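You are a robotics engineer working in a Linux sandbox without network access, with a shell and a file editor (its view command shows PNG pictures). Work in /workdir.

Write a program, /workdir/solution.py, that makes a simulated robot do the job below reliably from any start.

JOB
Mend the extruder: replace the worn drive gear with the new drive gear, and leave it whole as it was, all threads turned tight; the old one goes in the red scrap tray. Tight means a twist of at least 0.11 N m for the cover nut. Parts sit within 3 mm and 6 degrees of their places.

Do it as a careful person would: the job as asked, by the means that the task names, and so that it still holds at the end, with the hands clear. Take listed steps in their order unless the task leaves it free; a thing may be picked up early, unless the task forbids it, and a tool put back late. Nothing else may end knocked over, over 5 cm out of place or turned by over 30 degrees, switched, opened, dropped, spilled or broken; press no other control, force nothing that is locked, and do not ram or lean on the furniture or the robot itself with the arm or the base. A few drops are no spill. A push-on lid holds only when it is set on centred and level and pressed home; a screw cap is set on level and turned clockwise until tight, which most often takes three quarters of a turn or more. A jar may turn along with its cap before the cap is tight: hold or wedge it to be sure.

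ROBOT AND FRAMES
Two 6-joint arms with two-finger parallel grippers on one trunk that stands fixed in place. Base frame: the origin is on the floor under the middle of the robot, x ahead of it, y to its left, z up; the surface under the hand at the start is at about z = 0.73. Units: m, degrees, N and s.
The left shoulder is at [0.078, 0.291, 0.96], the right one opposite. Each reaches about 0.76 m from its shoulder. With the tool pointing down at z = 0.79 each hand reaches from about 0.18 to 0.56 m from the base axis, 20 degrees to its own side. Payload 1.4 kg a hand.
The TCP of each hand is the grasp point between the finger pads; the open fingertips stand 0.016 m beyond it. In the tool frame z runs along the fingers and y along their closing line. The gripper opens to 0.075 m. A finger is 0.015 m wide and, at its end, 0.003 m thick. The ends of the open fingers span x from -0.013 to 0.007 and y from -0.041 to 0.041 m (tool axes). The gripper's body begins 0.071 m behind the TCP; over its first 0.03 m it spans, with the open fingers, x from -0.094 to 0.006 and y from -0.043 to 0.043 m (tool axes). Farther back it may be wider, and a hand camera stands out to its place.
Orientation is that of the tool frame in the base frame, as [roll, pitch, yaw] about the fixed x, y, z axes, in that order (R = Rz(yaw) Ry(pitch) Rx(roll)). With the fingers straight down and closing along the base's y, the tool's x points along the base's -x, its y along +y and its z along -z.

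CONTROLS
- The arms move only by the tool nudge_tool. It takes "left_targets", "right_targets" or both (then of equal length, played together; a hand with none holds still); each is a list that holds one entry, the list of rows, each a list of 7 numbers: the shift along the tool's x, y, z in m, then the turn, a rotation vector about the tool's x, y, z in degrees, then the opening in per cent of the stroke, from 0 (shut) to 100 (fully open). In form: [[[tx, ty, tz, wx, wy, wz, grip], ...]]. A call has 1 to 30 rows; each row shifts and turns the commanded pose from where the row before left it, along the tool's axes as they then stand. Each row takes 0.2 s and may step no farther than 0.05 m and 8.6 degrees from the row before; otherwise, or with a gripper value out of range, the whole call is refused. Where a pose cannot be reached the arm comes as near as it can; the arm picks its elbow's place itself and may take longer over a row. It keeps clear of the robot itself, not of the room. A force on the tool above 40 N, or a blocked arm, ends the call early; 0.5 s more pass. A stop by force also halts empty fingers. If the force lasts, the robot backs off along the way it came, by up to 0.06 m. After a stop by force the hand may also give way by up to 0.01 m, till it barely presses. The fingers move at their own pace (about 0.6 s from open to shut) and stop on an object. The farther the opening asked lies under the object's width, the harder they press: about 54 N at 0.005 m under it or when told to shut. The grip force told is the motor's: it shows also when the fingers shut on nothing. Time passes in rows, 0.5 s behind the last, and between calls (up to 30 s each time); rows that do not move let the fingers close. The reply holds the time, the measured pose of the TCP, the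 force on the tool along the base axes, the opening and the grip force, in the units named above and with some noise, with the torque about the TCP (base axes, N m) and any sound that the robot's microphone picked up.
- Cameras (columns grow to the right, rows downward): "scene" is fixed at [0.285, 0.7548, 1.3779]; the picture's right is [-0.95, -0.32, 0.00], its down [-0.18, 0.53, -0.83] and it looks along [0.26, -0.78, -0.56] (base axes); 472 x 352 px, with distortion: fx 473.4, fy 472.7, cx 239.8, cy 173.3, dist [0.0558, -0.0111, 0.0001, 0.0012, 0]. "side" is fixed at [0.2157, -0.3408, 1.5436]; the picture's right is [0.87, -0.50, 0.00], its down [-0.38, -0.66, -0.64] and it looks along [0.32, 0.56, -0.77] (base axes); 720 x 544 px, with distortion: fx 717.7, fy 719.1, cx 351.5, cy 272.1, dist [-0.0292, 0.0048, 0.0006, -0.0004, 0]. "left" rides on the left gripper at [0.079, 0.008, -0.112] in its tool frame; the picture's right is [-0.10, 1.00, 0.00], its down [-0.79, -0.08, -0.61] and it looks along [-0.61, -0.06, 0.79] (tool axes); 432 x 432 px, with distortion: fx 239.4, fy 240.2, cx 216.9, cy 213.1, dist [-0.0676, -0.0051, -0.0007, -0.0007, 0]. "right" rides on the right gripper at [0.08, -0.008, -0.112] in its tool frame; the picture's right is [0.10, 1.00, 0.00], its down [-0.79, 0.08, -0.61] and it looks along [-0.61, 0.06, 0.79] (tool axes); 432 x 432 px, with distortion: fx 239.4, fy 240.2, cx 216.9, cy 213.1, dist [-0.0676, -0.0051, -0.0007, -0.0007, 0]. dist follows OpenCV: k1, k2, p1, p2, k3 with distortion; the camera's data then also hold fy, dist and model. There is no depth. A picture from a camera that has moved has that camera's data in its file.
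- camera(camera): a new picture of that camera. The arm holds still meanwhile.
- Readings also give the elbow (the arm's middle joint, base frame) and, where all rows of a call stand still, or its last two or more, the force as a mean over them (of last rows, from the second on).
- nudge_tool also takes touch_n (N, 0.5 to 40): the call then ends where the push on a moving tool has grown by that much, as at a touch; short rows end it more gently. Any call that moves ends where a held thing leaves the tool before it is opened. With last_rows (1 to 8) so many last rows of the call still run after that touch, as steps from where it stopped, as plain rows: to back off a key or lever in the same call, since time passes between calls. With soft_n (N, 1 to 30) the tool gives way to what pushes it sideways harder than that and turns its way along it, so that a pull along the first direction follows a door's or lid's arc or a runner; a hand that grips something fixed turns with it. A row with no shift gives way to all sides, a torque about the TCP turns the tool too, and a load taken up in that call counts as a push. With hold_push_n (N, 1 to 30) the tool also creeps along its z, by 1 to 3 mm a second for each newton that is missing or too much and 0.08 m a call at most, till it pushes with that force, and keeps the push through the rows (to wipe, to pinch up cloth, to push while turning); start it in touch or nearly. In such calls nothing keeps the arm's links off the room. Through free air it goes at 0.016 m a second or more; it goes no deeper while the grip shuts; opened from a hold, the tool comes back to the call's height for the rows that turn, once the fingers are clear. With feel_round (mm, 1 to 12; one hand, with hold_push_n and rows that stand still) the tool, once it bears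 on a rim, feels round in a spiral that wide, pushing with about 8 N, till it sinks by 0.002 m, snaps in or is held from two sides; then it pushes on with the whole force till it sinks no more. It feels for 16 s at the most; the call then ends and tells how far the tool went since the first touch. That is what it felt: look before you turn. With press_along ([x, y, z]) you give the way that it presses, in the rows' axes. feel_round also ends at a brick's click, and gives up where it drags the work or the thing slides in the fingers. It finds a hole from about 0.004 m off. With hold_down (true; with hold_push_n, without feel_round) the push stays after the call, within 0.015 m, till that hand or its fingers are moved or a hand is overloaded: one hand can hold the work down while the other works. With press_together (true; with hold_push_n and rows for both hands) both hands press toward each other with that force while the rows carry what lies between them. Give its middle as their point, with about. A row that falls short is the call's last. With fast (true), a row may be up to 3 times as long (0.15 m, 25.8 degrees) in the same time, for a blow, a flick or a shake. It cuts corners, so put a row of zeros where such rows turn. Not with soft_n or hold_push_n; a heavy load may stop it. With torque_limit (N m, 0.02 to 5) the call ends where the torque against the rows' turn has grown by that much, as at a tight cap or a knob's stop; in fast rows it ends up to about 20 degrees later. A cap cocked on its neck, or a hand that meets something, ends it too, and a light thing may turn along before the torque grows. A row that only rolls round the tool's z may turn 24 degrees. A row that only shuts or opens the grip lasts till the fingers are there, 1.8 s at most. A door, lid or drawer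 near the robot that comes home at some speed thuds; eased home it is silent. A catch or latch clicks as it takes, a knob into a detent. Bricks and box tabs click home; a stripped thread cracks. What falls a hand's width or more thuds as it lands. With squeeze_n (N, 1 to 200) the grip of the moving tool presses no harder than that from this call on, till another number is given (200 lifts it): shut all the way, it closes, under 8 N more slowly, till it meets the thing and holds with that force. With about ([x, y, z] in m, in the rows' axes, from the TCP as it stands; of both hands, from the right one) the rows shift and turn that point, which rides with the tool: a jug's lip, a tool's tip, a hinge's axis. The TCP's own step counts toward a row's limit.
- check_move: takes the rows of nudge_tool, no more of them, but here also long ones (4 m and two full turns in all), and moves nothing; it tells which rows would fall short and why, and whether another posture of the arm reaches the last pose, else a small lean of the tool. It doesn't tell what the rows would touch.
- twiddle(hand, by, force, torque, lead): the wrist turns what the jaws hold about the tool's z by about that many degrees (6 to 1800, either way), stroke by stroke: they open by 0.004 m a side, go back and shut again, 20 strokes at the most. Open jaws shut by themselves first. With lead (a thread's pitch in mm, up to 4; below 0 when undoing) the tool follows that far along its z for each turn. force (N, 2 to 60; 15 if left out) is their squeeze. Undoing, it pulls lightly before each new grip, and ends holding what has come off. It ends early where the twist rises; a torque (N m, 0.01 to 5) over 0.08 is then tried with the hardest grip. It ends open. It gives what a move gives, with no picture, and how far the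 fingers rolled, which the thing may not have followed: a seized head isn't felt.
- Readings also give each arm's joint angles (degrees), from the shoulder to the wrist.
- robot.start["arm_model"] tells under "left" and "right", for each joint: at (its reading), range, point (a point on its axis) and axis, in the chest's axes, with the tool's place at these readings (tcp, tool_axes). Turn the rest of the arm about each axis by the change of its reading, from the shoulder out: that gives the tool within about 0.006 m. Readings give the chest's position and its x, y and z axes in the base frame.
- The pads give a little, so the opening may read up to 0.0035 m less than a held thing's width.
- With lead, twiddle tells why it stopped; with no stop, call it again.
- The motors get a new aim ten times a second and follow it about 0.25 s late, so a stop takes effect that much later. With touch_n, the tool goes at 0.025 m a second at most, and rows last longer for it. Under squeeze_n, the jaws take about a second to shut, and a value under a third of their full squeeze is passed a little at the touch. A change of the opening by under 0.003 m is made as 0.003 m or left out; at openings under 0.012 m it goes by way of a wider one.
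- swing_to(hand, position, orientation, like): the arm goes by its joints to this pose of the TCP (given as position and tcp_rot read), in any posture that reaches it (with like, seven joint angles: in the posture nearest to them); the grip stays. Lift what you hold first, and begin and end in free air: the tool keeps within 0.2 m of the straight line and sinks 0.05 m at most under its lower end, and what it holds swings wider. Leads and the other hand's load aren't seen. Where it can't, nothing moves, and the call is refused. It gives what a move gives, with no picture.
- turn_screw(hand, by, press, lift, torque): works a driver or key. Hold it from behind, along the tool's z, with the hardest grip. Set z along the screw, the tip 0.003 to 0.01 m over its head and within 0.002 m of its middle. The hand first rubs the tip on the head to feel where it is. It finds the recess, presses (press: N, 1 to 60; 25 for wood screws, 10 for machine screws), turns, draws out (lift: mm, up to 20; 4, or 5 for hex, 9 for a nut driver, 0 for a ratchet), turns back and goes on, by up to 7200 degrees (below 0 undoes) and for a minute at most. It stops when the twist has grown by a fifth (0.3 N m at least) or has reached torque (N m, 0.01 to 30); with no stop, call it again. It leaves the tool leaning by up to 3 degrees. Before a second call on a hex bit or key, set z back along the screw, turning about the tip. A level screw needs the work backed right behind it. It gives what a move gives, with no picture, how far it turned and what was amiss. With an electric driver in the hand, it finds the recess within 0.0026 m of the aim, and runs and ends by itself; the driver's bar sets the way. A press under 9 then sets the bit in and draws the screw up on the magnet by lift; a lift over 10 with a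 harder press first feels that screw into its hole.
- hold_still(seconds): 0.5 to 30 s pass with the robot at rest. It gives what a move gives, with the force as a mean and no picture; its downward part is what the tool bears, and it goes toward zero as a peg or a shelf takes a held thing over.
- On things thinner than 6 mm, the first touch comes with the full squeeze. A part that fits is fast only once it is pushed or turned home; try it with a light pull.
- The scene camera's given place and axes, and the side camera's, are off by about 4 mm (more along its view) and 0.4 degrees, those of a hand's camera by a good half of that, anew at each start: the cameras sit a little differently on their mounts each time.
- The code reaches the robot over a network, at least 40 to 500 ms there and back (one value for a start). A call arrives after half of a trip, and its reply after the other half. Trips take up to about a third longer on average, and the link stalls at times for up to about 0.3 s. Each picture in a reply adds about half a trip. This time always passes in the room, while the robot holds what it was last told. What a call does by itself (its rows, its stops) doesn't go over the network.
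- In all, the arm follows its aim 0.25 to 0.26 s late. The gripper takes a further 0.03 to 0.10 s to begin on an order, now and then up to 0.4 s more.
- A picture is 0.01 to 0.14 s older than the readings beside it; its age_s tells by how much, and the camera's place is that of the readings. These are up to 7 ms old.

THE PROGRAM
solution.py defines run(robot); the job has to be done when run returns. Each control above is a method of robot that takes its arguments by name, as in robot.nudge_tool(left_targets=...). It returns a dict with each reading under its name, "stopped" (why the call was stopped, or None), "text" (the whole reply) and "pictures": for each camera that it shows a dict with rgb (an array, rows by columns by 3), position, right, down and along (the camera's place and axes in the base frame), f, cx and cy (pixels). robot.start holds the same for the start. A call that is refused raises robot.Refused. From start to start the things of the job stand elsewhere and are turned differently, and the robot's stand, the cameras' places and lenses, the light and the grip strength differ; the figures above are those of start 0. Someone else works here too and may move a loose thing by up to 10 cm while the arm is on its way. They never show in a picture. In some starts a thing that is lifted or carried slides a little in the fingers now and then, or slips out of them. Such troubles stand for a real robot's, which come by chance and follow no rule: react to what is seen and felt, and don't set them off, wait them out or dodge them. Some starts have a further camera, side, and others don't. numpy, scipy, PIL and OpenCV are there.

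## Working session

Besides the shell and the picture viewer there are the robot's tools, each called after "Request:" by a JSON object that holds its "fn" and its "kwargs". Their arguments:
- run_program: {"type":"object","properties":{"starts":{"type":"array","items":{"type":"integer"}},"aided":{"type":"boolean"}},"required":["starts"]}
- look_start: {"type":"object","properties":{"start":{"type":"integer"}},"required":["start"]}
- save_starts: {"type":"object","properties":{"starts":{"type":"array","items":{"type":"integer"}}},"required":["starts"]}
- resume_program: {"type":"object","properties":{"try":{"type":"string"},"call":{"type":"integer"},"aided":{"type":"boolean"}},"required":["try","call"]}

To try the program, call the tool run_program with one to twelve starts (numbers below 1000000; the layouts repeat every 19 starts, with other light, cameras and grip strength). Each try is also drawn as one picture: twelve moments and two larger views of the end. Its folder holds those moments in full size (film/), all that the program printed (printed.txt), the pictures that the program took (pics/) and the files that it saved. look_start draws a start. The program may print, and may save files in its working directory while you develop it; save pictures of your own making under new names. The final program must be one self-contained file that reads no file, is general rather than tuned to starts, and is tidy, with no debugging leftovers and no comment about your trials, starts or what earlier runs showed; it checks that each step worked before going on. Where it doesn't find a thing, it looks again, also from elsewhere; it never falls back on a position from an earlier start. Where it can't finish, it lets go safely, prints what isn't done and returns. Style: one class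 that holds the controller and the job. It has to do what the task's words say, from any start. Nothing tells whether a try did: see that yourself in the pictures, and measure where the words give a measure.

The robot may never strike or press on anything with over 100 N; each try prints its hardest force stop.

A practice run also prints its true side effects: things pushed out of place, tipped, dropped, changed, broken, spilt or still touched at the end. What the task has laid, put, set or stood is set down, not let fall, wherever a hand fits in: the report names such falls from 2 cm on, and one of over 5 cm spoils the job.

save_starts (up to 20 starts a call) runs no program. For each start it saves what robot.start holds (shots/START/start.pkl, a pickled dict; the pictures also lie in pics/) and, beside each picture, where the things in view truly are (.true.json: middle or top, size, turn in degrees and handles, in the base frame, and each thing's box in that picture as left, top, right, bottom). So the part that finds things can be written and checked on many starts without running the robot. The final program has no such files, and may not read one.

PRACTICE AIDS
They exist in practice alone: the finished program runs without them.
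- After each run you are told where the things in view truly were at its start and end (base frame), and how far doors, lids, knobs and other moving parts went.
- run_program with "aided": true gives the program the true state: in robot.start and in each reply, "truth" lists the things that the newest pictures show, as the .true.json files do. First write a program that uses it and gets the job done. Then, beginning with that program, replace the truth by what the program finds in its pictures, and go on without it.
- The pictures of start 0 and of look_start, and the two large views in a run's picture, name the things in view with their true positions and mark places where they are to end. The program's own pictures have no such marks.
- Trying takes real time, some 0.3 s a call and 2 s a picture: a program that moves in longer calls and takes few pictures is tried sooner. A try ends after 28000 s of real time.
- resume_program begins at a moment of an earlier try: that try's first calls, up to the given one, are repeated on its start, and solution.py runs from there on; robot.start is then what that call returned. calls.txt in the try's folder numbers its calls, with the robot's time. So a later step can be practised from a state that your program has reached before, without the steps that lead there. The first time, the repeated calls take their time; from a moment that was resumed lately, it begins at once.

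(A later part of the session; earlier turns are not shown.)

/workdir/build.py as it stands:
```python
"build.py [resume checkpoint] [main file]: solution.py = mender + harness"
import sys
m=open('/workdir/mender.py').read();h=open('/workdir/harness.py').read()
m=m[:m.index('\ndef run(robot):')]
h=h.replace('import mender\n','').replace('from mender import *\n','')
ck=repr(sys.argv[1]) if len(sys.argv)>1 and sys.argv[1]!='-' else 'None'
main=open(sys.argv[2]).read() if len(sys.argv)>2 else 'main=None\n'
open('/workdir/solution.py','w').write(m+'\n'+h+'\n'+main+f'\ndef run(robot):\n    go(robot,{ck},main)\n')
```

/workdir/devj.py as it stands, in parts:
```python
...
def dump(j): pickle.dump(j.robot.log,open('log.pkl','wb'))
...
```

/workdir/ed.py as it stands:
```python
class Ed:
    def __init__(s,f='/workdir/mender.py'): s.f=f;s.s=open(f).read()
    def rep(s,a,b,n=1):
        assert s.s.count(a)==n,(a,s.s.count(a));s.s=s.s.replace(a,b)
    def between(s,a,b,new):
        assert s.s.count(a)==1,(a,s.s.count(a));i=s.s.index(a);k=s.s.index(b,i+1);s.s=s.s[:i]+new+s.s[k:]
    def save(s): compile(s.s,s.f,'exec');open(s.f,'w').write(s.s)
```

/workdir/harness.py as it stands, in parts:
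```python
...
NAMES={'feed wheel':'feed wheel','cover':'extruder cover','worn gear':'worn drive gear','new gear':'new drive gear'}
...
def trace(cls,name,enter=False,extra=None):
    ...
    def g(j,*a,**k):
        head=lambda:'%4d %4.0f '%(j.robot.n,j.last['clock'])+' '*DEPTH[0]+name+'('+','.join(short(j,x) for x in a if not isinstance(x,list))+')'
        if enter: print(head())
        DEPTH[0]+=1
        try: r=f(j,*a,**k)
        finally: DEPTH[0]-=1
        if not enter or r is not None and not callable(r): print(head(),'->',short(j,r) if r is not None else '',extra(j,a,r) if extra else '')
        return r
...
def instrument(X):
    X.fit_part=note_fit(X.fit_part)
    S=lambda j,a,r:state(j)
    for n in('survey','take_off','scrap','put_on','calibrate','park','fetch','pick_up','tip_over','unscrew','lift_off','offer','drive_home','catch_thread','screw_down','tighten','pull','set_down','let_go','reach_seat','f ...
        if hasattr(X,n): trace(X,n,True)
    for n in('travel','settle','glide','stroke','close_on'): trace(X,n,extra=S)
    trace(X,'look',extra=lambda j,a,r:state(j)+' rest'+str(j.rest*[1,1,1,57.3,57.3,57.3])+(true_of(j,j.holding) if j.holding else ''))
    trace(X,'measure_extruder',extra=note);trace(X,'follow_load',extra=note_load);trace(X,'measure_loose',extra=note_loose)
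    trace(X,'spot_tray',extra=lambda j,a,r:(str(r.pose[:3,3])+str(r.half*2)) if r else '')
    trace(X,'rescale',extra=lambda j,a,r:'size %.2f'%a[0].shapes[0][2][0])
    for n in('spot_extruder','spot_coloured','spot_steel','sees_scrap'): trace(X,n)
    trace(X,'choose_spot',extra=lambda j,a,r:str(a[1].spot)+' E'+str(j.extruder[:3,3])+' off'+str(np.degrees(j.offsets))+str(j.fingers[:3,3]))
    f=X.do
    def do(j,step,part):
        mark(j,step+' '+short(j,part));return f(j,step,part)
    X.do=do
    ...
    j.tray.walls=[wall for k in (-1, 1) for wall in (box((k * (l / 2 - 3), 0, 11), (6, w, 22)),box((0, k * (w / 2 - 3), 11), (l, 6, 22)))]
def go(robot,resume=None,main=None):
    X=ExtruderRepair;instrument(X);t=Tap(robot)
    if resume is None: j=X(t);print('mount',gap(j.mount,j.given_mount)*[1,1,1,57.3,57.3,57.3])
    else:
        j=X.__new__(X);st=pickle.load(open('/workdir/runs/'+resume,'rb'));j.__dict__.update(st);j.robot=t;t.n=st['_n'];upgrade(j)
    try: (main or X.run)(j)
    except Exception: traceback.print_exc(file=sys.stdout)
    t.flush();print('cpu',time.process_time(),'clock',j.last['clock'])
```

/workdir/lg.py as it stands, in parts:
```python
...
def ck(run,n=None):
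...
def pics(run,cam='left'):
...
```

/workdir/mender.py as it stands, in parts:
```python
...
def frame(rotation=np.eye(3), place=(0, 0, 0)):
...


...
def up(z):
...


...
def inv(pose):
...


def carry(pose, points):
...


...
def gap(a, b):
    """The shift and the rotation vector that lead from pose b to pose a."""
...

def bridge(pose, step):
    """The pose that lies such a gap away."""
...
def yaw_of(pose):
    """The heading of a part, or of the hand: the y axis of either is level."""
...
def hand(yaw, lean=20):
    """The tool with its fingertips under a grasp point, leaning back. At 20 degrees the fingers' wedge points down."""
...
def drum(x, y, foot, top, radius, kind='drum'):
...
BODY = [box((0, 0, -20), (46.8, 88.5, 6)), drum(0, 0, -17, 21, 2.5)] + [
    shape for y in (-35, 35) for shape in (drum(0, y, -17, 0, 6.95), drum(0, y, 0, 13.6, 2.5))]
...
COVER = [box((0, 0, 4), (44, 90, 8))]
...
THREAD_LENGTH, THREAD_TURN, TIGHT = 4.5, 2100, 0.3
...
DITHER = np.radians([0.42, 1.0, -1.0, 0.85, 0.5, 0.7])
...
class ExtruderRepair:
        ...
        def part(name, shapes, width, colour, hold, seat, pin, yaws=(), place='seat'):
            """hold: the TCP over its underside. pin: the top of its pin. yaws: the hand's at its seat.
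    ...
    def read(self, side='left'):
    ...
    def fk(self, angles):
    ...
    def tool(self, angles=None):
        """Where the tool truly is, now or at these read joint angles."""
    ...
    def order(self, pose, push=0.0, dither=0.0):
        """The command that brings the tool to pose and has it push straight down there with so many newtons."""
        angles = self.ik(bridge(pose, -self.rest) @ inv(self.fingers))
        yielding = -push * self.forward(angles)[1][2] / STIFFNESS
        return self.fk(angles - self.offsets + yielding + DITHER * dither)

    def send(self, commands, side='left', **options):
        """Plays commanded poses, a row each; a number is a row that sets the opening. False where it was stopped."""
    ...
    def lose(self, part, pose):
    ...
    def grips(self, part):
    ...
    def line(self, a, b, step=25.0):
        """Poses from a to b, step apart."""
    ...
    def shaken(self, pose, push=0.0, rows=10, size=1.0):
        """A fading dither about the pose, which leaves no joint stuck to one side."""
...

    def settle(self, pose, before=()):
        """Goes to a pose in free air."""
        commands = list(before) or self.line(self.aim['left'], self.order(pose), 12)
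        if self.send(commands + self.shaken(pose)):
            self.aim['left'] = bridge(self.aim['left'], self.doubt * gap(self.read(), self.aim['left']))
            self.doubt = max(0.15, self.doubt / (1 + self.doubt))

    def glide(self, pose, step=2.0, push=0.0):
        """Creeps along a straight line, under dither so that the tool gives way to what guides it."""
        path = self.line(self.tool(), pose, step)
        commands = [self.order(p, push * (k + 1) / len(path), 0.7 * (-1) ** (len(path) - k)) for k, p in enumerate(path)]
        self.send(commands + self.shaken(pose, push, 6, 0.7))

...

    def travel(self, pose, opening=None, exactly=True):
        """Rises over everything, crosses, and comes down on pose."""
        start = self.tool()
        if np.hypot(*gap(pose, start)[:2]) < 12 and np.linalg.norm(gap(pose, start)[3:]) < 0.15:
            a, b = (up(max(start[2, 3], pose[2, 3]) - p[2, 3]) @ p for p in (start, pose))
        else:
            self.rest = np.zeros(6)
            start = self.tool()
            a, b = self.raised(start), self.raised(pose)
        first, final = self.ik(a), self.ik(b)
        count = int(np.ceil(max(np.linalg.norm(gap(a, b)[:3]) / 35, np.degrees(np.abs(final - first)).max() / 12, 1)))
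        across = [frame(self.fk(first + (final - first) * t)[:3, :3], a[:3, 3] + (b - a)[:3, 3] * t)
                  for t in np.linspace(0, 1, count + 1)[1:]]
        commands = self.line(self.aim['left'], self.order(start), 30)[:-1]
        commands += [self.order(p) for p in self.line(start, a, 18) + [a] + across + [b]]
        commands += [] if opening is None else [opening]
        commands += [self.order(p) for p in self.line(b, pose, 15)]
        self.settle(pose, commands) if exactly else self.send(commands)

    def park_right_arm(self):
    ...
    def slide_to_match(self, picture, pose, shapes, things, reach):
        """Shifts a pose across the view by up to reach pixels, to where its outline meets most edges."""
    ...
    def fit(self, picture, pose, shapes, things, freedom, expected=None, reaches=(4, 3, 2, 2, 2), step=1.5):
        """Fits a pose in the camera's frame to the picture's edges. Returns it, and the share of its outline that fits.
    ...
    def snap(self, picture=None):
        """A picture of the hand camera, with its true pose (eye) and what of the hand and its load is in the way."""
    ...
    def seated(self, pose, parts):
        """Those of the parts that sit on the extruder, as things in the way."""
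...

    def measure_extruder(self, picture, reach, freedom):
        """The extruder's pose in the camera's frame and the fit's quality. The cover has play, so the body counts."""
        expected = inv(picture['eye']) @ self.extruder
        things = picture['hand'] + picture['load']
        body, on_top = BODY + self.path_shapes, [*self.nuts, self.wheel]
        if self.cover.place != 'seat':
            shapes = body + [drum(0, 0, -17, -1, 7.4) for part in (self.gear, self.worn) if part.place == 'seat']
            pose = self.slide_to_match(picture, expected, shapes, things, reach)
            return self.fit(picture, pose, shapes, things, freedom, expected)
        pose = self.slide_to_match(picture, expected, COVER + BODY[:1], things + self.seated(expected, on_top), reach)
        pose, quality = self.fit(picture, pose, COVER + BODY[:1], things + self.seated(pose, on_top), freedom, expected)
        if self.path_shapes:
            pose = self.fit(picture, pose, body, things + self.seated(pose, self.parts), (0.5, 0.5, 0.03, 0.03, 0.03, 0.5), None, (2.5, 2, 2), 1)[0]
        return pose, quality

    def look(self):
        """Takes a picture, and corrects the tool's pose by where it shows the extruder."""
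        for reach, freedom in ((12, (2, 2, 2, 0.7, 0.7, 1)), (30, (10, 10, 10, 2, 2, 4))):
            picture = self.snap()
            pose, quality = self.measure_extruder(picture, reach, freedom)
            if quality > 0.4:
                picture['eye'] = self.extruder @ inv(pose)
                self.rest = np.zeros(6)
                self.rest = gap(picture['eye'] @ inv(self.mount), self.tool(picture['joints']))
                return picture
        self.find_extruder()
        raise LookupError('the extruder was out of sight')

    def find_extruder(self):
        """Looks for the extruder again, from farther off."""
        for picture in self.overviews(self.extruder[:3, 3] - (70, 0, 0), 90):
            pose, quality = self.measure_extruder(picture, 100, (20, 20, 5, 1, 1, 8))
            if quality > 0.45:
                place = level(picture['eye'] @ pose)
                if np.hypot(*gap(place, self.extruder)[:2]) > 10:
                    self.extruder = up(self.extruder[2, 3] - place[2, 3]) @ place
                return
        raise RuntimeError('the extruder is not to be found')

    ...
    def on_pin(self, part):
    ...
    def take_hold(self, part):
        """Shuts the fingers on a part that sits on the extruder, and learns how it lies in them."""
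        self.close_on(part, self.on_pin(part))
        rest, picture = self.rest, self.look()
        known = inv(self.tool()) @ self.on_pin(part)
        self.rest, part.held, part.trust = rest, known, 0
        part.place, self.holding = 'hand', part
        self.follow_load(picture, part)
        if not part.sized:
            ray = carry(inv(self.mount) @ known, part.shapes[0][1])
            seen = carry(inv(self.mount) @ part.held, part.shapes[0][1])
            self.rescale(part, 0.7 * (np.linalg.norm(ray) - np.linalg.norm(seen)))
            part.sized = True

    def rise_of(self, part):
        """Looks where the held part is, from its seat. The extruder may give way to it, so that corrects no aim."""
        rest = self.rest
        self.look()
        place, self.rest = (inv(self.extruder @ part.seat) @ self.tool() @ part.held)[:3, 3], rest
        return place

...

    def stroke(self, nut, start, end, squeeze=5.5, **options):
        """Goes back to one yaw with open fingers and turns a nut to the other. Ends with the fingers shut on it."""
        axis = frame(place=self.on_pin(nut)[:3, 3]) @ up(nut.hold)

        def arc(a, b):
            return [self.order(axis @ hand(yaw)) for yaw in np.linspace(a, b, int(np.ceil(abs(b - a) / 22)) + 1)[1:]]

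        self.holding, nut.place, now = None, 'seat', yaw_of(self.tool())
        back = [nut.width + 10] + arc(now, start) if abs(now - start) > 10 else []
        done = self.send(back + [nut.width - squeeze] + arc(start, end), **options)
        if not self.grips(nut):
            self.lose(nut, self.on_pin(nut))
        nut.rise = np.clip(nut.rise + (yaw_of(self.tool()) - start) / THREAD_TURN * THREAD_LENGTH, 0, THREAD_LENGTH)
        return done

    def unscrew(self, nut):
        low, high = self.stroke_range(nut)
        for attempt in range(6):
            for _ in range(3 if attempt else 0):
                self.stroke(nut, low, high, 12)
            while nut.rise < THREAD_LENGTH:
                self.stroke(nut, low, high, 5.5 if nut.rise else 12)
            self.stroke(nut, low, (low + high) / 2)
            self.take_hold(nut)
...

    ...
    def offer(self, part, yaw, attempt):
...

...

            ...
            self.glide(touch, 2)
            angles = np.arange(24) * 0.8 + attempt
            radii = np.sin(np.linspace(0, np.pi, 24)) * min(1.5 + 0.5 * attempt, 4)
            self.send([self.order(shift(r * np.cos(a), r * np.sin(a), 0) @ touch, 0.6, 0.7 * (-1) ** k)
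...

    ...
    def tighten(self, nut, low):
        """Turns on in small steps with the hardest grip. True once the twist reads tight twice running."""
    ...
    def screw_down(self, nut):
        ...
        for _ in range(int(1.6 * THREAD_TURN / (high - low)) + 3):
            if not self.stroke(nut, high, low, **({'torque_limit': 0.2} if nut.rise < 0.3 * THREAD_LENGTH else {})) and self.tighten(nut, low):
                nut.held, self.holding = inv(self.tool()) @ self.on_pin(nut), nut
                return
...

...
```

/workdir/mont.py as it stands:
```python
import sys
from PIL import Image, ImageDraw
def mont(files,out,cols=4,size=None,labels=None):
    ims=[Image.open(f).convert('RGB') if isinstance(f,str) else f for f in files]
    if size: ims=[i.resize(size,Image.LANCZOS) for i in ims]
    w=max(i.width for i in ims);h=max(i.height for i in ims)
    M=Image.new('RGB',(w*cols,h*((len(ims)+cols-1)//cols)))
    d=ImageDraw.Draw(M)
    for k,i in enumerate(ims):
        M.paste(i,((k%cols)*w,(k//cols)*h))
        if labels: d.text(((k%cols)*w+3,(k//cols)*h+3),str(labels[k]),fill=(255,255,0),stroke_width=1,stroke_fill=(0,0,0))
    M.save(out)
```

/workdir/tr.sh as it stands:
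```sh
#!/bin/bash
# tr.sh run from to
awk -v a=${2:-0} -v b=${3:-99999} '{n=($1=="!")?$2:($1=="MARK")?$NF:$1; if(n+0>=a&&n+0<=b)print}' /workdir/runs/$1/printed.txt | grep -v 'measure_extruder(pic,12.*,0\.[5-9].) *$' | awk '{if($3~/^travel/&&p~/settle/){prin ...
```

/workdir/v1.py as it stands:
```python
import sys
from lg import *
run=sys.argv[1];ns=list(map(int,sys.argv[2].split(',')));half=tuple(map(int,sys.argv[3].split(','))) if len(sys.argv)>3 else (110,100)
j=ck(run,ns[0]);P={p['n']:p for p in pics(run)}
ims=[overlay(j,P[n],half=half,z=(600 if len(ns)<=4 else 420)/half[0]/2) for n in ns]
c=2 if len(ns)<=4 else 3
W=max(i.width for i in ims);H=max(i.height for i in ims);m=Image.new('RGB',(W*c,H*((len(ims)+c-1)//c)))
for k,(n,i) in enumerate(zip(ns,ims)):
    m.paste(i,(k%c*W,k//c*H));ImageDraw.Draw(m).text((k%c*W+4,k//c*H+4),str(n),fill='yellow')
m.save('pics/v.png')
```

View /workdir/pics/v.png

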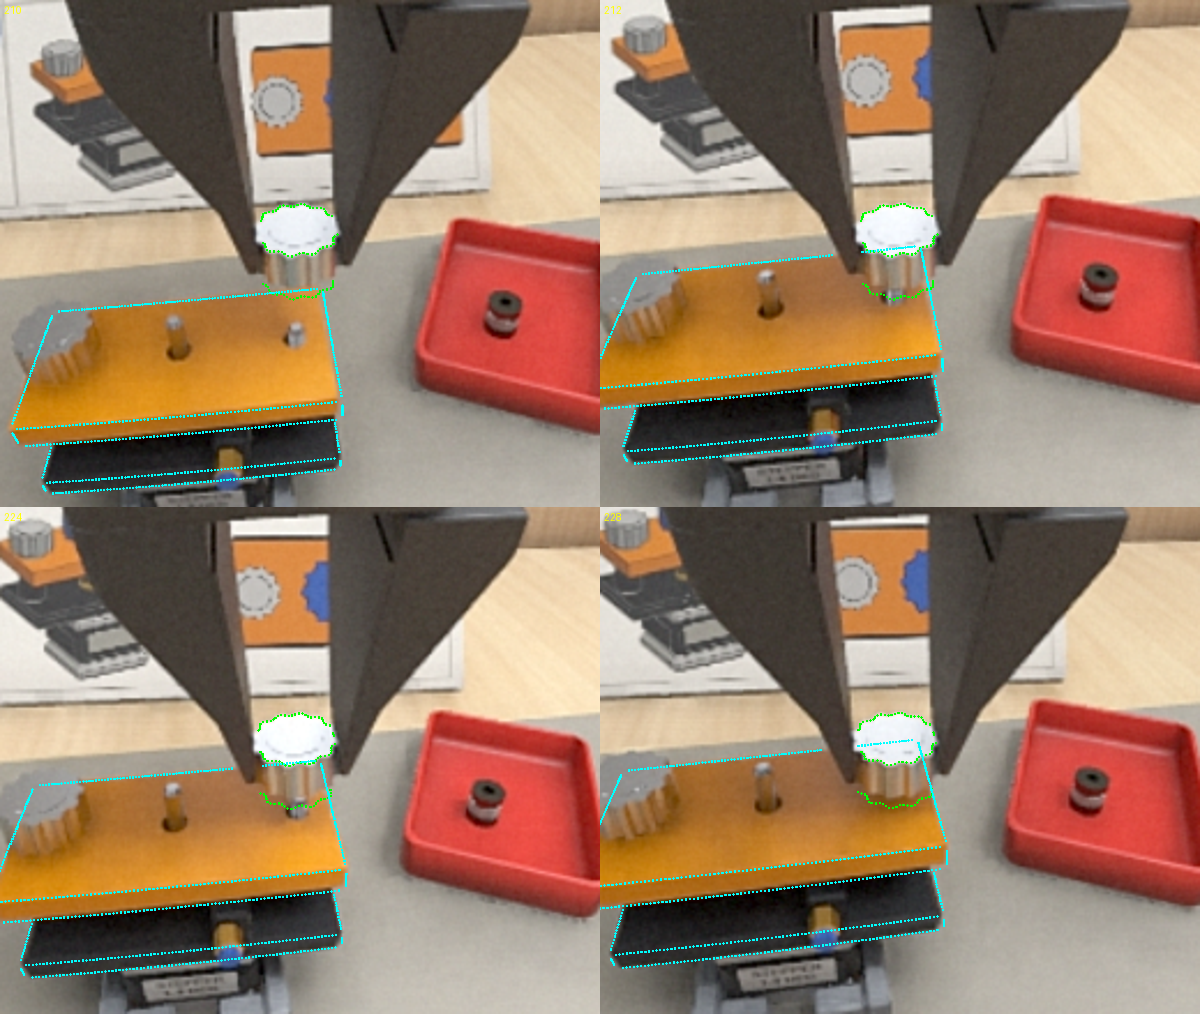

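```bash
cd /workdir && cat > u10.py <<'EOF'
from lg import *
import sys,harness
from multiprocessing import Pool
def S(j,p,mode,fr):
    expected=inv(p['eye'])@j.extruder;things=p['hand']+p['load'];body,on_top=BODY+j.path_shapes,[*j.nuts,j.wheel]
    first={'both':COVER+BODY[:1],'cover':COVER}[mode]
    R=[j.fit(p,s,first,things+j.seated(s,on_top),fr,expected) for s in (expected,j.slide_to_match(p,expected,first,things+j.seated(expected,on_top),12))]
    pose,q=max(R,key=lambda r:r[1])
    pose2,q2=j.fit(p,pose,body,things+j.seated(pose,j.parts),(0.8,0.8,0.03,0.03,0.03,0.8),None,(3,2.5,2,2),1)
    return pose2,q,q2,gap(pose,pose2)
def one(run):
    out=[];P=[p for p in pics(run) if any(f[0]=='extruder' for f in p.get('fits',[]))]
    for p in P:
        e=[f for f in p['fits'] if f[0]=='extruder'][-1];pl=dict(e[3])
        if pl['cover']!='seat' or not e[2]: continue
        j=ck(run,p['n'])
        for q in j.parts: q.place=pl[q.name]
        held=[q for q in j.parts if q.place=='hand']
        if not held or not p['truth']: continue
        T=p['truth'];b=[t for t in T if t['name']=='extruder body']
        if not b or b[0]['tilt']>0.6: continue
        j.rest=np.zeros(6);p['eye']=j.tool(p['joints'])@j.mount
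        load=[f for f in p['fits'] if f[0]=='load'][-1][1]
        c=[np.array(t['centre'])*1e3 for t in T if t['name']==harness.NAMES.get(held[0].name,'cover nut') and 'centre' in t]
        c=max(c,key=lambda x:x[2]);true=c-np.array(b[0]['centre'])*1e3-[0,0,20]
        row=[]
        for pose in [e[1][0]]+[S(j,p,m,fr)[0] for m,fr in (('both',(3,3,3,.7,.7,1)),('both',(3,3,3,.3,.3,1)),('cover',(3,3,3,.7,.7,1.5)),('cover',(3,3,3,.3,.3,1.5)),('cover',(3,3,1,.3,.3,1.5)))]:
            rest=gap(j.extruder@inv(pose)@inv(j.mount),j.tool(p['joints']))
            row.append(np.r_[rest[:3],np.degrees(rest[3:]),carry(inv(pose)@load,held[0].shapes[0][1])-true])
        out.append((run,p['n'],held[0].name,np.array(row)))
    return out
R=sum(Pool(6).map(one,[f'030_start{k}' for k in (0,1,2,4,6,16)]),[])
pickle.dump(R,open('pics/u10.pkl','wb'))
for name in('cover nut 1','cover nut 2','feed wheel'):
    A=np.array([r[3] for r in R if r[2]==name]);print(name,len(A))
    for k in range(A.shape[1]): print('  ',k,'mean',A[:,k].mean(0).round(1),'sd',A[:,k].std(0).round(2))
EOF
nproc; time python3 u10.py; python3 -c "
from lg import *
j=ck('030_start0');print(np.degrees(j.arm.limits))"
```

```text
2
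cover nut 1 36
   0 mean [ 0.9 -0.6  0.4 -0.   0.5 -0.3 -1.1  0.6  1.1] sd [1.1 1.1 1.  0.7 0.4 0.6 1.5 1.2 1.3]
   1 mean [ 0.8 -0.5  0.5  0.   0.5 -0.3 -1.1  0.7  1.1] sd [1.1 1.1 0.9 0.6 0.4 0.6 1.5 1.4 1.2]
   2 mean [ 0.8 -0.6  0.4  0.   0.3 -0.3 -1.2  0.7  1.1] sd [1.  0.9 0.7 0.2 0.3 0.4 1.5 1.4 1. ]
   3 mean [ 0.5 -0.6  1.6  0.4  1.   0.1 -1.6  0.8  2.2] sd [1.2 0.9 0.7 0.4 0.3 0.3 1.7 1.5 1.1]
   4 mean [ 0.5 -0.6  1.   0.2  0.5 -0.1 -1.5  0.7  1.7] sd [1.  0.9 0.5 0.2 0.2 0.3 1.6 1.4 0.9]
   5 mean [ 0.5 -0.6  0.9  0.2  0.5 -0.1 -1.4  0.7  1.6] sd [1.  0.9 0.5 0.2 0.2 0.3 1.6 1.3 0.8]
cover nut 2 42
   0 mean [ 2.1 -2.  -2.1  2.4  0.   1.8  0.2 -2.6 -1. ] sd [ 1.6  2.4  1.4  1.9  0.6  1.5  1.4 10.4  1.8]
   1 mean [ 1.6 -0.2 -0.7  0.8  0.2  1.1 -0.4 -1.2  0.4] sd [ 1.1  0.8  0.8  0.6  0.8  0.7  1.3 10.5  1.1]
   2 mean [ 1.2  0.1 -0.4  0.2 -0.   0.8 -0.7 -1.   0.8] sd [ 0.8  0.7  0.7  0.1  0.4  0.7  1.3 10.5  1. ]
   3 mean [ 1.2  0.1  0.5  0.2  0.7  0.7 -0.8 -1.   1.6] sd [ 1.   1.   0.6  0.3  0.4  0.7  1.6 10.6  1.1]
   4 mean [ 1.   0.1  0.5  0.1  0.3  0.6 -1.  -1.1  1.6] sd [ 0.8  0.9  0.4  0.1  0.2  0.8  1.5 10.6  1. ]
   5 mean [ 1.   0.1  0.4  0.1  0.3  0.6 -1.  -1.1  1.5] sd [ 0.8  0.9  0.3  0.1  0.2  0.8  1.5 10.6  1. ]
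feed wheel 33
   0 mean [-1.2 -0.7  0.3 -0.1 -1.1  1.2 -0.6 -0.7 -0.6] sd [0.9 1.1 0.5 0.3 0.7 0.4 0.6 0.4 0.7]
   1 mean [-0.5 -0.8  0.2 -0.  -0.5  1.1 -0.1 -0.9 -0.7] sd [0.9 1.1 0.6 0.3 0.9 0.3 0.7 0.4 0.8]
   2 mean [-0.3 -0.7  0.3  0.1 -0.2  1.2  0.1 -0.7 -0.6] sd [0.7 1.3 0.7 0.2 0.3 0.2 0.5 0.5 0.9]
   3 mean [ 0.2 -0.8  1.   0.5  0.5  1.4  0.5 -0.7  0. ] sd [0.7 1.5 0.2 0.3 0.2 0.3 0.4 0.5 0.6]
   4 mean [-0.1 -0.5  0.9  0.2  0.2  1.3  0.2 -0.5 -0. ] sd [0.6 1.4 0.3 0.1 0.1 0.3 0.4 0.5 0.7]
   5 mean [-0.1 -0.6  0.8  0.2  0.2  1.3  0.2 -0.5 -0.1] sd [0.6 1.4 0.3 0.1 0.1 0.3 0.4 0.5 0.7]
[[-148.  -88.    2.  -88.    2. -118.]
 [ 173.  118.  175.   88.  178.  118.]]
real	0m33.540s
user	1m3.151s
sys	0m2.733s
```

```bash
cd /workdir && F='s/rest\[[^]]*\]//; s/F\[[^]]*\]//; s/ w[0-9.]* g[0-9]* *Mz[-0-9.]*//'; W=250 ./tr.sh 030_start2 138 160 | grep  'look\|glide\|drive_home.*->' | sed "$F" | cut -c1-190; echo; W=250 ./tr.sh 030_start1 135 149 | grep  'look\|glide\|drive_home.*->' | sed "$F"| cut -c1-190; echo;  W=250 ./tr.sh 030_start6 238 272 | grep  'look\|glide\|drive_home.*->' | sed "$F"| cut -c1-190
```

```text
 138 402 look() -> pic <0.5 2.9 52.5 y-90 t21> part<0.4 0.7 27.3 y-66 t1> held[ 6.8 0. 24.4] q0.88  TRUE [524. 179. 835.] y123 t1 body [525. 180. 780.] t0
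 139 407 glide(<-0.1 2.0 40.7 y-90 t20>,1.50,1.00) -> <-1.5 2.9 46.4 y-90 t20> part<-1.4 1.0 21.2 y-65 t0> held[ 6.8 0. 24.4] q0.88
 140 407 look() -> pic <-0.9 2.1 45.8 y-90 t20> part<-1.0 0.3 20.7 y-70 t0> held[ 6.9 -0. 24.2] q0.87  TRUE [523. 179. 830.] y123 t1 body [525. 180. 780.] t0
 140 407 drive_home(new gear,-90) -> False 
 142 411 look() -> pic <-0.3 2.1 52.2 y-90 t21> part<-0.2 0.4 27.5 y-74 t1> held[ 7.1 0. 23.8] q0.90  TRUE [524. 177. 835.] y123 t1 body [525. 180. 780.] t0
 143 414 glide(<-0.1 1.4 44.3 y-90 t20>,2) -> <0.3 0.4 46.9 y-90 t20> part<0.5 -1.2 22.2 y-74 t0> held[ 7.1 0. 23.8] q0.90
 145 423 glide(<-0.1 1.4 40.3 y-90 t20>,1.50,1.00) -> <1.6 1.5 46.0 y-90 t20> part<1.9 0.1 21.3 y-74 t1> held[ 7.1 0. 23.8] q0.90
 146 423 look() -> pic <2.2 1.7 46.0 y-90 t20> part<2.5 0.1 21.2 y-74 t0> held[ 7. 0.1 23.9] q0.89  TRUE [526. 177. 830.] y123 t2 body [525. 180. 780.] t0
 146 423 drive_home(new gear,-90) -> False 
 148 427 look() -> pic <-0.6 1.5 53.0 y-90 t20> part<-0.6 0.2 28.4 y-84 t0> held[ 7.2 0. 23.6] q0.87  TRUE [523. 177. 836.] y123 t2 body [525. 180. 780.] t0
 149 431 glide(<-0.1 1.3 44.1 y-90 t20>,2) -> <1.3 1.7 47.3 y-90 t20> part<1.4 0.4 22.7 y-84 t0> held[ 7.2 0. 23.6] q0.87
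 151 440 glide(<-0.1 1.3 40.1 y-90 t20>,1.50,1.00) -> <1.0 1.0 45.9 y-90 t20> part<1.3 -0.4 21.3 y-84 t0> held[ 7.2 0. 23.6] q0.87
 152 440 look() -> pic <1.2 0.1 46.1 y-90 t20> part<1.5 -1.4 21.4 y-79 t0> held[ 7.2 0.1 23.7] q0.88  TRUE [525. 176. 830.] y123 t1 body [525. 180. 780.] t0
 152 440 drive_home(new gear,-90) -> False 
 154 444 look() -> pic <0.7 1.4 52.7 y-90 t20> part<0.9 0.1 28.1 y-77 t0> held[ 7.2 0.1 23.6] q0.83  TRUE [525. 177. 836.] y123 t2 body [525. 180. 780.] t0
 155 448 glide(<-0.2 1.3 44.1 y-90 t20>,2) -> <0.6 1.7 46.8 y-90 t20> part<1.0 0.4 22.2 y-77 t0> held[ 7.2 0.1 23.6] q0.83
 157 456 glide(<-0.2 1.3 40.1 y-90 t20>,1.50,1.00) -> <0.3 2.9 36.8 y-90 t20> part<0.5 1.8 12.2 y-77 t0> held[ 7.2 0.1 23.6] q0.83
 158 456 look() -> pic <1.0 3.1 36.8 y-90 t19> part<1.0 2.1 12.2 y-77 t1> held[ 7.2 0.1 23.6] q0.91  TRUE [525. 179. 820.] y123 t2 body [525. 180. 780.] t0
 159 462 glide(<-0.1 1.3 7.6 y-90 t20>,2,1.50) -> <0.4 3.2 7.8 y-90 t20> part<0.5 2.0 -16.8 y-77 t0> held[ 7.2 0.1 23.6] q0.91
 160 462 look() -> pic <0.8 2.2 8.2 y-90 t19> part<0.8 1.1 -16.5 y-81 t1> held[ 7.1 0.1 23.6] q0.66  TRUE [525. 179. 791.] y123 t2 body [525. 180. 780.] t0
 160 462 drive_home(new gear,-90) -> True 

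 135 378 look() -> pic <-1.5 2.8 66.0 y-89 t20> part<-1.9 -0.3 40.9 y-48 t1> held[ 5.7 -0.2 24.7] q0.66  TRUE [524. 179. 850.] y12 t1 body [525. 180. 780.] t0
 137 382 look() -> pic <-0.1 1.8 52.0 y-90 t20> part<-0.1 -1.2 26.7 y-46 t0> held[ 5.7 -0.2 24.8] q0.79  TRUE [525. 180. 837.] y12 t0 body [525. 180. 780.] t0
 139 385 look() -> pic <0.1 3.2 54.1 y-90 t20> part<0.1 -0.0 28.8 y-40 t0> held[ 5.6 -0.1 24.9] q0.73  TRUE [525. 181. 839.] y12 t1 body [525. 180. 780.] t0
 140 389 glide(<-0.0 3.1 40.8 y-90 t20>,1.50,1.00) -> <-0.9 3.7 45.2 y-90 t20> part<-0.8 0.6 19.8 y-40 t0> held[ 5.6 -0.1 24.9] q0.73
 141 389 look() -> pic <-0.9 4.9 46.1 y-90 t20> part<-0.9 1.7 20.7 y-40 t0> held[ 5.6 -0.2 25. ] q0.87  TRUE [525. 182. 830.] y12 t0 body [525. 180. 780.] t0
 141 389 drive_home(new gear,-90) -> False 
 143 393 look() -> pic <-0.0 3.4 52.3 y-90 t20> part<-0.0 0.8 27.4 y-40 t0> held[ 6. -0.1 24.3] q0.84  TRUE [525. 180. 836.] y12 t0 body [525. 180. 780.] t0
 144 396 glide(<-0.0 2.5 44.4 y-90 t20>,2) -> <-0.6 1.9 44.3 y-90 t20> part<-0.6 -0.7 19.4 y-40 t0> held[ 6. -0.1 24.3] q0.84
 146 405 glide(<-0.0 2.5 40.4 y-90 t20>,1.50,1.00) -> <-0.6 2.4 36.4 y-90 t19> part<-0.6 -0.1 11.5 y-40 t0> held[ 6. -0.1 24.3] q0.84
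 147 405 look() -> pic <-0.1 2.4 36.8 y-90 t19> part<-0.3 -0.1 11.8 y-40 t0> held[ 5.9 -0.2 24.3] q0.93  TRUE [525. 180. 821.] y12 t1 body [525. 180. 780.] t0
 148 410 glide(<-0.0 2.6 7.9 y-90 t20>,2,1.50) -> <-0.6 2.3 6.6 y-90 t20> part<-0.6 -0.3 -18.4 y-40 t0> held[ 5.9 -0.2 24.3] q0.93
 149 410 look() -> pic <-0.8 2.0 7.3 y-90 t19> part<-0.8 -0.5 -17.7 y-40 t0> held[ 6. -0.1 24.4] q0.57  TRUE [524. 180. 791.] y12 t0 body [525. 180. 780.] t0
 149 410 drive_home(new gear,-90) -> True 

 239 697 look() -> pic <-2.5 34.9 39.0 y1 t20> part<-0.7 35.3 19.9 y10 t0> held[ 4.8 0.4 18.6] q0.68  TRUE [529. 115. 824.] y120 t1 body [526. 80. 780.] t0
 240 701 glide(<-1.8 34.5 31.6 y1 t20>,1.50,1.00) -> <-2.1 34.9 36.4 y1 t20> part<-0.2 35.3 17.3 y10 t0> held[ 4.8 0.4 18.6] q0.68
 241 701 look() -> pic <-1.6 35.4 36.8 y1 t20> part<-0.2 35.8 17.9 y10 t0> held[ 5.1 0.5 18.2] q0.66  TRUE [530. 116. 822.] y121 t1 body [526. 80. 780.] t0
 243 705 look() -> pic <-2.2 36.3 37.2 y-68 t20> part<-0.9 35.0 18.4 y-62 t0> held[ 5. 0.8 18.2] q0.51  TRUE [524. 111. 822.] y51 t1 body [526. 80. 780.] t0
 244 709 glide(<-2.2 36.4 43.6 y-68 t20>) -> <-2.8 36.7 40.6 y-68 t20> part<-1.6 35.6 21.7 y-63 t0> held[ 5. 0.8 18.2] q0.51
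 245 709 look() -> pic <-2.6 37.6 40.7 y-68 t20> part<-1.6 36.1 21.6 y-59 t0> held[ 4.8 0.5 18.5] q0.57  TRUE [525. 113. 826.] y51 t1 body [526. 80. 780.] t0
 245 709 drive_home(cover nut 1,1.26) -> False 
 247 715 look() -> pic <-3.4 36.3 43.2 y1 t20> part<-0.1 36.6 22.9 y10 t0> held[ 3.9 0.3 20.2] q0.65  TRUE [529. 116. 828.] y120 t1 body [526. 80. 780.] t0
 249 719 look() -> pic <-3.2 34.8 39.6 y1 t20> part<-0.1 35.3 19.3 y10 t0> held[ 4. 0.4 20.1] q0.67  TRUE [528. 115. 824.] y120 t1 body [526. 80. 780.] t0
 250 723 glide(<-3.1 34.5 32.7 y1 t20>,2) -> <-1.1 33.6 36.8 y1 t20> part<2.2 34.1 16.6 y10 t0> held[ 4. 0.4 20.1] q0.67
 252 732 glide(<-3.1 34.5 32.7 y1 t20>,1.50,1.00) -> <-1.4 34.4 36.6 y1 t21> part<1.9 34.8 16.4 y10 t1> held[ 4. 0.4 20.1] q0.67
 253 732 look() -> pic <-1.1 33.9 36.6 y1 t21> part<2.0 34.4 16.5 y10 t1> held[ 4.1 0.4 19.9] q0.68  TRUE [530. 114. 822.] y120 t2 body [526. 80. 780.] t0
 255 737 look() -> pic <-1.5 36.1 36.6 y-68 t21> part<0.3 33.3 16.6 y-61 t1> held[ 4. 0.7 20. ] q0.54  TRUE [526. 111. 822.] y50 t1 body [526. 80. 780.] t0
 256 741 glide(<-0.6 37.2 43.7 y-68 t20>) -> <0.7 37.3 45.2 y-69 t20> part<2.5 34.6 25.1 y-62 t0> held[ 4. 0.7 20. ] q0.54
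 257 741 look() -> pic <0.3 37.5 45.1 y-68 t21> part<1.7 34.5 24.9 y-60 t1> held[ 4. 0.2 20. ] q0.51  TRUE [527. 112. 830.] y50 t1 body [526. 80. 780.] t0
 257 741 drive_home(cover nut 1,1.26) -> False 
 259 747 look() -> pic <-3.7 35.6 37.2 y0 t20> part<0.9 35.5 15.8 y9 t1> held[ 3.1 0.2 21.6] q0.68  TRUE [527. 115. 824.] y120 t1 body [526. 80. 780.] t0
 261 751 look() -> pic <-3.4 36.1 41.9 y1 t20> part<0.9 36.3 20.6 y10 t0> held[ 3.2 0.2 21.4] q0.68  TRUE [527. 115. 829.] y121 t2 body [526. 80. 780.] t0
 263 755 look() -> pic <-4.6 34.1 42.9 y1 t20> part<-0.4 34.3 21.8 y9 t1> held[ 3.3 0.3 21.3] q0.65  TRUE [526. 113. 831.] y121 t2 body [526. 80. 780.] t0
 264 760 glide(<-4.1 34.6 33.6 y1 t20>,2) -> <-2.3 34.9 35.0 y1 t20> part<1.8 35.3 13.8 y9 t0> held[ 3.3 0.3 21.3] q0.65
 266 768 glide(<-4.1 34.6 33.6 y1 t20>,1.50,1.00) -> <-4.2 35.1 34.2 y1 t20> part<-0.1 35.4 13.0 y9 t0> held[ 3.3 0.3 21.3] q0.65
 267 768 look() -> pic <-4.7 34.9 35.0 y2 t19> part<-0.9 34.9 13.9 y11 t1> held[ 3.4 0.2 21.2] q0.75  TRUE [526. 113. 822.] y121 t2 body [526. 79. 781.] t1
 269 772 look() -> pic <-1.0 40.3 34.0 y-67 t20> part<0.6 36.2 13.0 y-56 t1> held[ 3.2 0.2 21.2] q0.56  TRUE [526. 113. 821.] y52 t1 body [526. 79. 781.] t1
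 270 776 glide(<0.3 40.6 40.4 y-68 t19>) -> <0.7 40.2 34.7 y-69 t19> part<2.5 36.7 13.7 y-58 t1> held[ 3.2 0.2 21.2] q0.56
 271 776 look() -> pic <-1.0 39.6 34.7 y-67 t20> part<0.5 35.5 13.6 y-58 t1> held[ 3.2 0.1 21.3] q0.61  TRUE [525. 113. 822.] y52 t2 body [525. 79. 781.] t2
 272 780 glide(<0.3 40.6 33.4 y-68 t19>) -> <-0.1 40.2 34.0 y-68 t20> part<1.6 36.4 12.8 y-59 t1> held[ 3.2 0.1 21.3] q0.61
```

```bash
cd /workdir && sed -i 's/^ims=.*/ims=[overlay(j,P[n],half=half,z=(600 if len(ns)<=4 else 420)\/half[0]\/2,**({"c":tuple(map(int,sys.argv[4].split(",")))} if len(sys.argv)>4 else {})) for n in ns]/' v1.py && python3 v1.py 030_start2 142,158 70,100 216,230; grep -h 'look()' runs/030_start2/printed.txt | awk '$1>=136&&$1<=160' | grep -o 'rest\[[^]]*\]'
```

```text
rest[-0.8  1.2 -0.7 -1.1  0.5  0.4]
rest[-0.6  2.5  0.4 -1.6  0.6  0.2]
rest[ 0.   1.7 -0.2 -1.9  1.   0.4]
rest[-0.6  3.6  0.3 -2.3  0.7  0.2]
rest[ 0.   3.8  0.3 -2.3  0.9  0.3]
rest[-0.4  3.8  0.1 -2.3  0.9  0.2]
rest[-0.2  3.   0.2 -2.4  0.9  0.3]
rest[-0.2  3.7  0.1 -2.4  0.8  0.4]
rest[ 0.5  3.8  0.1 -2.1  1.2  0.5]
rest[ 0.2  2.6  0.5 -2.   1.3  0.4]
```

View /workdir/pics/v.png

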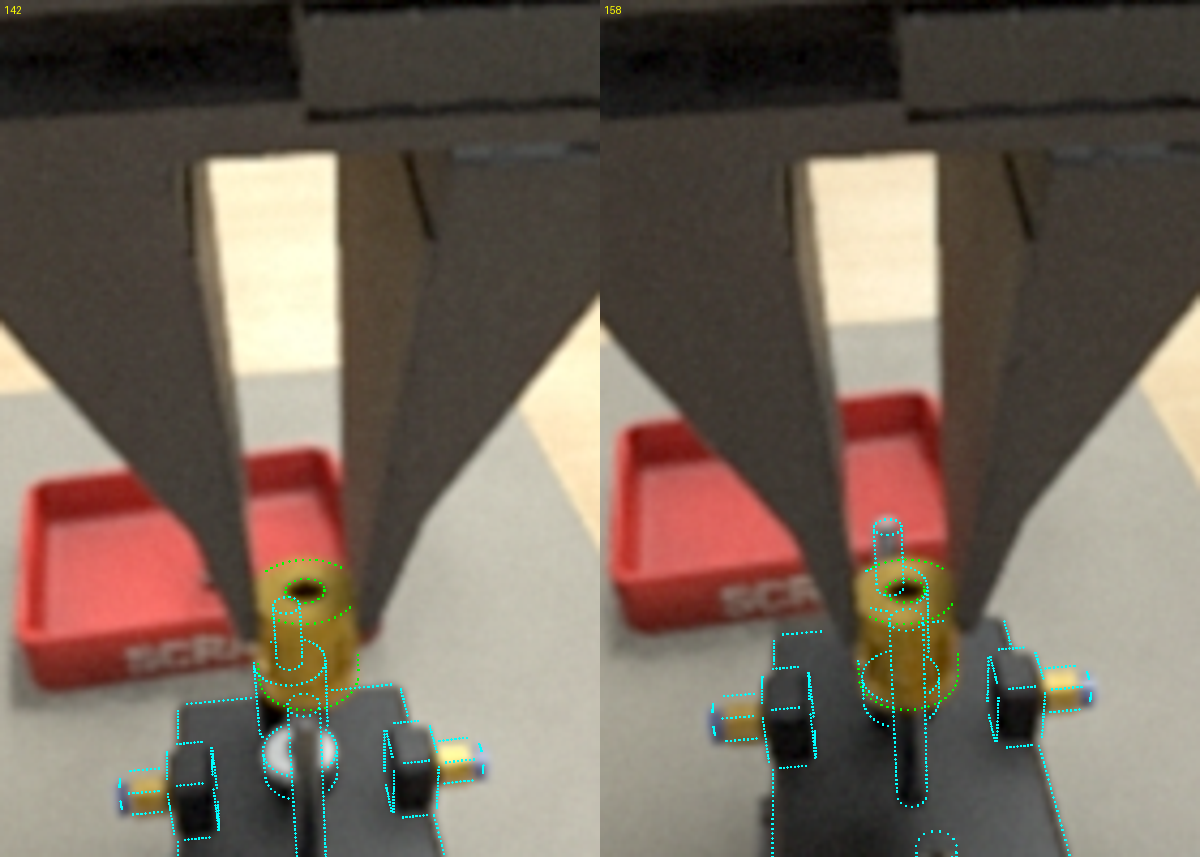

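```bash
cd /workdir && cat > u11.py <<'EOF'
from lg import *
import sys,harness
from multiprocessing import Pool
def S(j,p,fr):
    expected=inv(p['eye'])@j.extruder;things=p['hand']+p['load']
    shapes=BODY+j.path_shapes+[drum(0, 0, -17, -1, 7.4) for part in (j.gear, j.worn) if part.place == 'seat']
    R=[j.fit(p,s,shapes,things,fr,expected) for s in (expected,j.slide_to_match(p,expected,shapes,things,12))]
    return max(R,key=lambda r:r[1])
def one(run):
    out=[];P=[p for p in pics(run) if any(f[0]=='extruder' for f in p.get('fits',[]))]
    for p in P:
        e=[f for f in p['fits'] if f[0]=='extruder'][-1];pl=dict(e[3])
        if pl['cover']=='seat' or not e[2]: continue
        j=ck(run,p['n']);j.path_shapes=e[2]
        for q in j.parts: q.place=pl[q.name]
        held=[q for q in j.parts if q.place=='hand']
        if not held or not p['truth'] or held[0] is j.worn: continue
        T=p['truth'];b=[t for t in T if t['name']=='extruder body']
        if not b or b[0]['tilt']>0.6: continue
        j.rest=np.zeros(6);p['eye']=j.tool(p['joints'])@j.mount
        load=[f for f in p['fits'] if f[0]=='load'][-1][1]
        c=[np.array(t['centre'])*1e3 for t in T if t['name']==harness.NAMES.get(held[0].name,'cover nut') and 'centre' in t]
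        c=max(c,key=lambda x:x[2]);true=c-np.array(b[0]['centre'])*1e3-[0,0,20]
        row=[]
        for pose,q in [e[1]]+[S(j,p,fr) for fr in ((3,3,3,.7,.7,1),(3,3,3,.3,.3,1),(3,3,3,.15,.15,1),(1.5,1.5,1,.15,.15,1))]:
            rest=gap(j.extruder@inv(pose)@inv(j.mount),j.tool(p['joints']))
            row.append(np.r_[rest[:3],np.degrees(rest[3:]),carry(inv(pose)@load,held[0].shapes[0][1])-true,q])
        out.append((run,p['n'],held[0].name,np.array(row)))
    return out
R=sum(Pool(2).map(one,[f'030_start{k}' for k in (0,1,2,4,6,16)]),[])
for name in('new gear','cover'):
    A=np.array([r[3] for r in R if r[2]==name]);print(name,len(A))
    for k in range(A.shape[1]): print('  ',k,'mean',A[:,k].mean(0).round(2),'sd',A[:,k].std(0).round(2))
EOF
python3 u11.py
```

```text
new gear 34
   0 mean [-0.5  1.1 -0.2 -1.   0.7  0.3  0.1  0.5 -0.8  0.6] sd [0.5 1.6 0.5 0.8 0.3 0.2 0.4 1.5 0.7 0. ]
   1 mean [-0.7  0.2 -0.2 -0.5  0.5  0.3  0.  -0.3 -0.8  0.6] sd [0.5 0.9 0.5 0.3 0.2 0.2 0.4 0.9 0.7 0. ]
   2 mean [-0.9  0.   0.  -0.2  0.3  0.3 -0.1 -0.4 -0.6  0.6] sd [0.5 0.8 0.6 0.1 0.2 0.3 0.5 0.9 0.8 0. ]
   3 mean [-1.  -0.1  0.1 -0.1  0.1  0.3 -0.2 -0.4 -0.5  0.6] sd [0.5 0.7 0.5 0.1 0.1 0.2 0.5 0.7 0.7 0. ]
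   4 mean [-1.  -0.1  0.1 -0.1  0.1  0.3 -0.2 -0.5 -0.5  0.6] sd [0.5 0.7 0.5 0.1 0.1 0.2 0.5 0.7 0.6 0. ]
cover 26
   0 mean [-0.2  1.2 -1.3  0.3  1.1 -0.1  0.1  0.  -2.6  0.7] sd [0.5 0.8 0.5 0.4 0.3 0.3 0.5 0.5 0.5 0.1]
   1 mean [-0.5  1.1 -0.7 -0.   0.6  0.1 -0.  -0.1 -1.9  0.7] sd [0.6 0.8 1.3 0.3 0.4 0.3 0.5 1.1 1.3 0.1]
   2 mean [-0.8  1.2 -0.6 -0.   0.2  0.1 -0.2 -0.  -1.8  0.7] sd [0.5 0.8 1.1 0.1 0.2 0.3 0.5 1.1 1.2 0.1]
   3 mean [-0.9  1.2 -0.5 -0.   0.1  0.2 -0.3  0.  -1.7  0.7] sd [0.6 0.8 1.1 0.  0.1 0.3 0.6 1.1 1.1 0.1]
   4 mean [-0.9  1.2 -0.6 -0.   0.1  0.2 -0.3  0.  -1.8  0.7] sd [0.6 0.7 0.5 0.  0.  0.3 0.5 1.  0.6 0.1]
```

```bash
cd /workdir && cat > e3.py <<'EOF'
from ed import Ed
e=Ed()
e.between("    def measure_extruder(","    def find_extruder(",'''    def measure_extruder(self, picture, reach, freedom):
        """The extruder's pose in the camera's frame and the fit's quality. The cover has play, so the body counts."""
        expected = inv(picture['eye']) @ self.extruder
        things, body, covered = picture['hand'] + picture['load'], BODY + self.path_shapes, self.cover.place == 'seat'
        gears = [drum(0, 0, -17, -1, 7.4) for part in (self.gear, self.worn) if part.place == 'seat']
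        shapes, on_top = (COVER + BODY[:1], [*self.nuts, self.wheel]) if covered else (body + gears, [])
        starts = expected, self.slide_to_match(picture, expected, shapes, things + self.seated(expected, on_top), reach)
        fits = (self.fit(picture, pose, shapes, things + self.seated(pose, on_top), freedom, expected) for pose in starts)
        pose, quality = max(fits, key=lambda result: result[1])
        if covered and self.path_shapes:
            things += self.seated(pose, self.parts)
            pose = self.fit(picture, pose, body, things, (0.8, 0.8, 0.03, 0.03, 0.03, 0.8), None, (3, 2.5, 2, 2), 1)[0]
        return pose, quality

    def sight(self, tilt):
        """Takes a picture, and corrects the tool's pose by where it shows the extruder, if it does: returns both."""
        self.rest = self.rest * [1, 1, 1, 0, 0, 1]
        for reach, freedom in ((12, (2, 2, 1.5, tilt, tilt, 1)), (30, (10, 10, 10, 2, 2, 4))):
            picture = self.snap()
            pose, quality = self.measure_extruder(picture, reach, freedom)
            if quality > 0.4:
                picture['eye'] = self.extruder @ inv(pose)
                self.rest = np.zeros(6)
                self.rest = gap(picture['eye'] @ inv(self.mount), self.tool(picture['joints']))
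                break
        return picture, quality > 0.4

    def look(self):
        """Corrects the tool's pose in free air."""
        if not self.sight(0.2)[1]:
            self.find_extruder()
            raise LookupError('the extruder was out of sight')

''')
e.rep("rest, picture = self.rest, self.look()","rest, picture = self.rest, self.sight(0.3)[0]")
e.rep('''        rest = self.rest
        self.look()
        place, self.rest''','''        rest = self.rest
        self.sight(1)
        place, self.rest''')
e.rep('''        return self.fk(angles - self.offsets + yielding + DITHER * dither)''','''        low, high = self.arm.limits + np.radians([[2], [-2]])
        return self.fk(np.clip(angles - self.offsets + yielding + DITHER * dither, low, high))''')
e.between("    def settle(self","    def glide(",'''    def settle(self, pose, before=()):
        """Goes to a pose in free air. False where it was stopped."""
        commands = list(before) or self.line(self.aim['left'], self.order(pose), 12)
        if not self.send(commands + self.shaken(pose)):
            return False
        self.aim['left'] = bridge(self.aim['left'], self.doubt * gap(self.read(), self.aim['left']))
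        self.doubt = max(0.15, self.doubt / (1 + self.doubt))
        return True

''')
e.rep('''    def travel(self, pose, opening=None, exactly=True):
        """Rises over everything, crosses, and comes down on pose."""
        start''','''    def route(self, pose, opening):
        """The commands that rise over everything, cross, and come down on pose."""
        start''')
e.rep('''        commands += [self.order(p) for p in self.line(b, pose, 15)]
        self.settle(pose, commands) if exactly else self.send(commands)
''','''        return commands + [self.order(p) for p in self.line(b, pose, 15)]

    def travel(self, pose, opening=None, exactly=True):
        for _ in range(3):
            commands = self.route(pose, opening)
            if self.settle(pose, commands) if exactly else self.send(commands):
                return
        raise RuntimeError('the arm does not get through')
''')
e.between("    def stroke(self","    def unscrew(",'''    def stroke(self, nut, start, end, squeeze=5.5, **options):
        """Goes back to one yaw with open fingers and turns a nut to the other. Ends with the fingers shut on it."""
        axis = frame(place=self.on_pin(nut)[:3, 3]) @ up(nut.hold)

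        def arc(a, b):
            return [self.order(axis @ hand(yaw)) for yaw in np.linspace(a, b, int(np.ceil(abs(b - a) / 22)) + 1)[1:]]

        self.holding, nut.place, now = None, 'seat', yaw_of(self.tool())
        back = [nut.width + 10] + arc(now, start) if abs(now - start) > 10 else []
        if back and options:  # a limit counts from the load at the start of its call
            self.send(back)
            back = []
        done = self.send(back + [nut.width - squeeze] + arc(start, end), **options)
        if not self.grips(nut):
            self.lose(nut, self.on_pin(nut))
        nut.rise = np.clip(nut.rise + (yaw_of(self.tool()) - start) / THREAD_TURN * THREAD_LENGTH, 0, THREAD_LENGTH)
        return done

''')
e.rep('''            if not self.stroke(nut, high, low, **({'torque_limit': 0.2} if nut.rise < 0.3 * THREAD_LENGTH else {})) and self.tighten(nut, low):
''','''            near_end = {'squeeze': 12, 'torque_limit': 0.18} if nut.rise < 0.3 * THREAD_LENGTH else {}
            if not self.stroke(nut, high, low, **near_end) and self.tighten(nut, low):
''')
e.rep('''            angles = np.arange(24) * 0.8 + attempt
            radii = np.sin(np.linspace(0, np.pi, 24)) * min(1.5 + 0.5 * attempt, 4)''','''            angles = np.arange(30) * 0.8 + attempt
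            radii = np.sin(np.linspace(0, np.pi, 30)) * min(2 + 0.75 * attempt, 5.5)''')
e.save()
h=Ed('/workdir/harness.py')
h.rep("def go(robot,resume=None,main=None):\n","def go(robot,resume=None,main=None):\n    out=sys.stdout;sys.stdout=open('trace.txt','w',buffering=1)\n")
h.rep("j.last['clock'])\n","j.last['clock']);sys.stdout=out\n    print(''.join(l for l in open('trace.txt') if l.startswith(('Trying','Stopped','The ','Traceback','cpu'))))\n")
h.rep("trace(X,'look',extra","trace(X,'sight',extra")
h.save()
EOF
python3 e3.py && sed -i 's#/printed.txt | grep#/trace.txt | grep#' tr.sh && grep -n "self.look()" mender.py | wc -l && python3 build.py
```

```text
3
```

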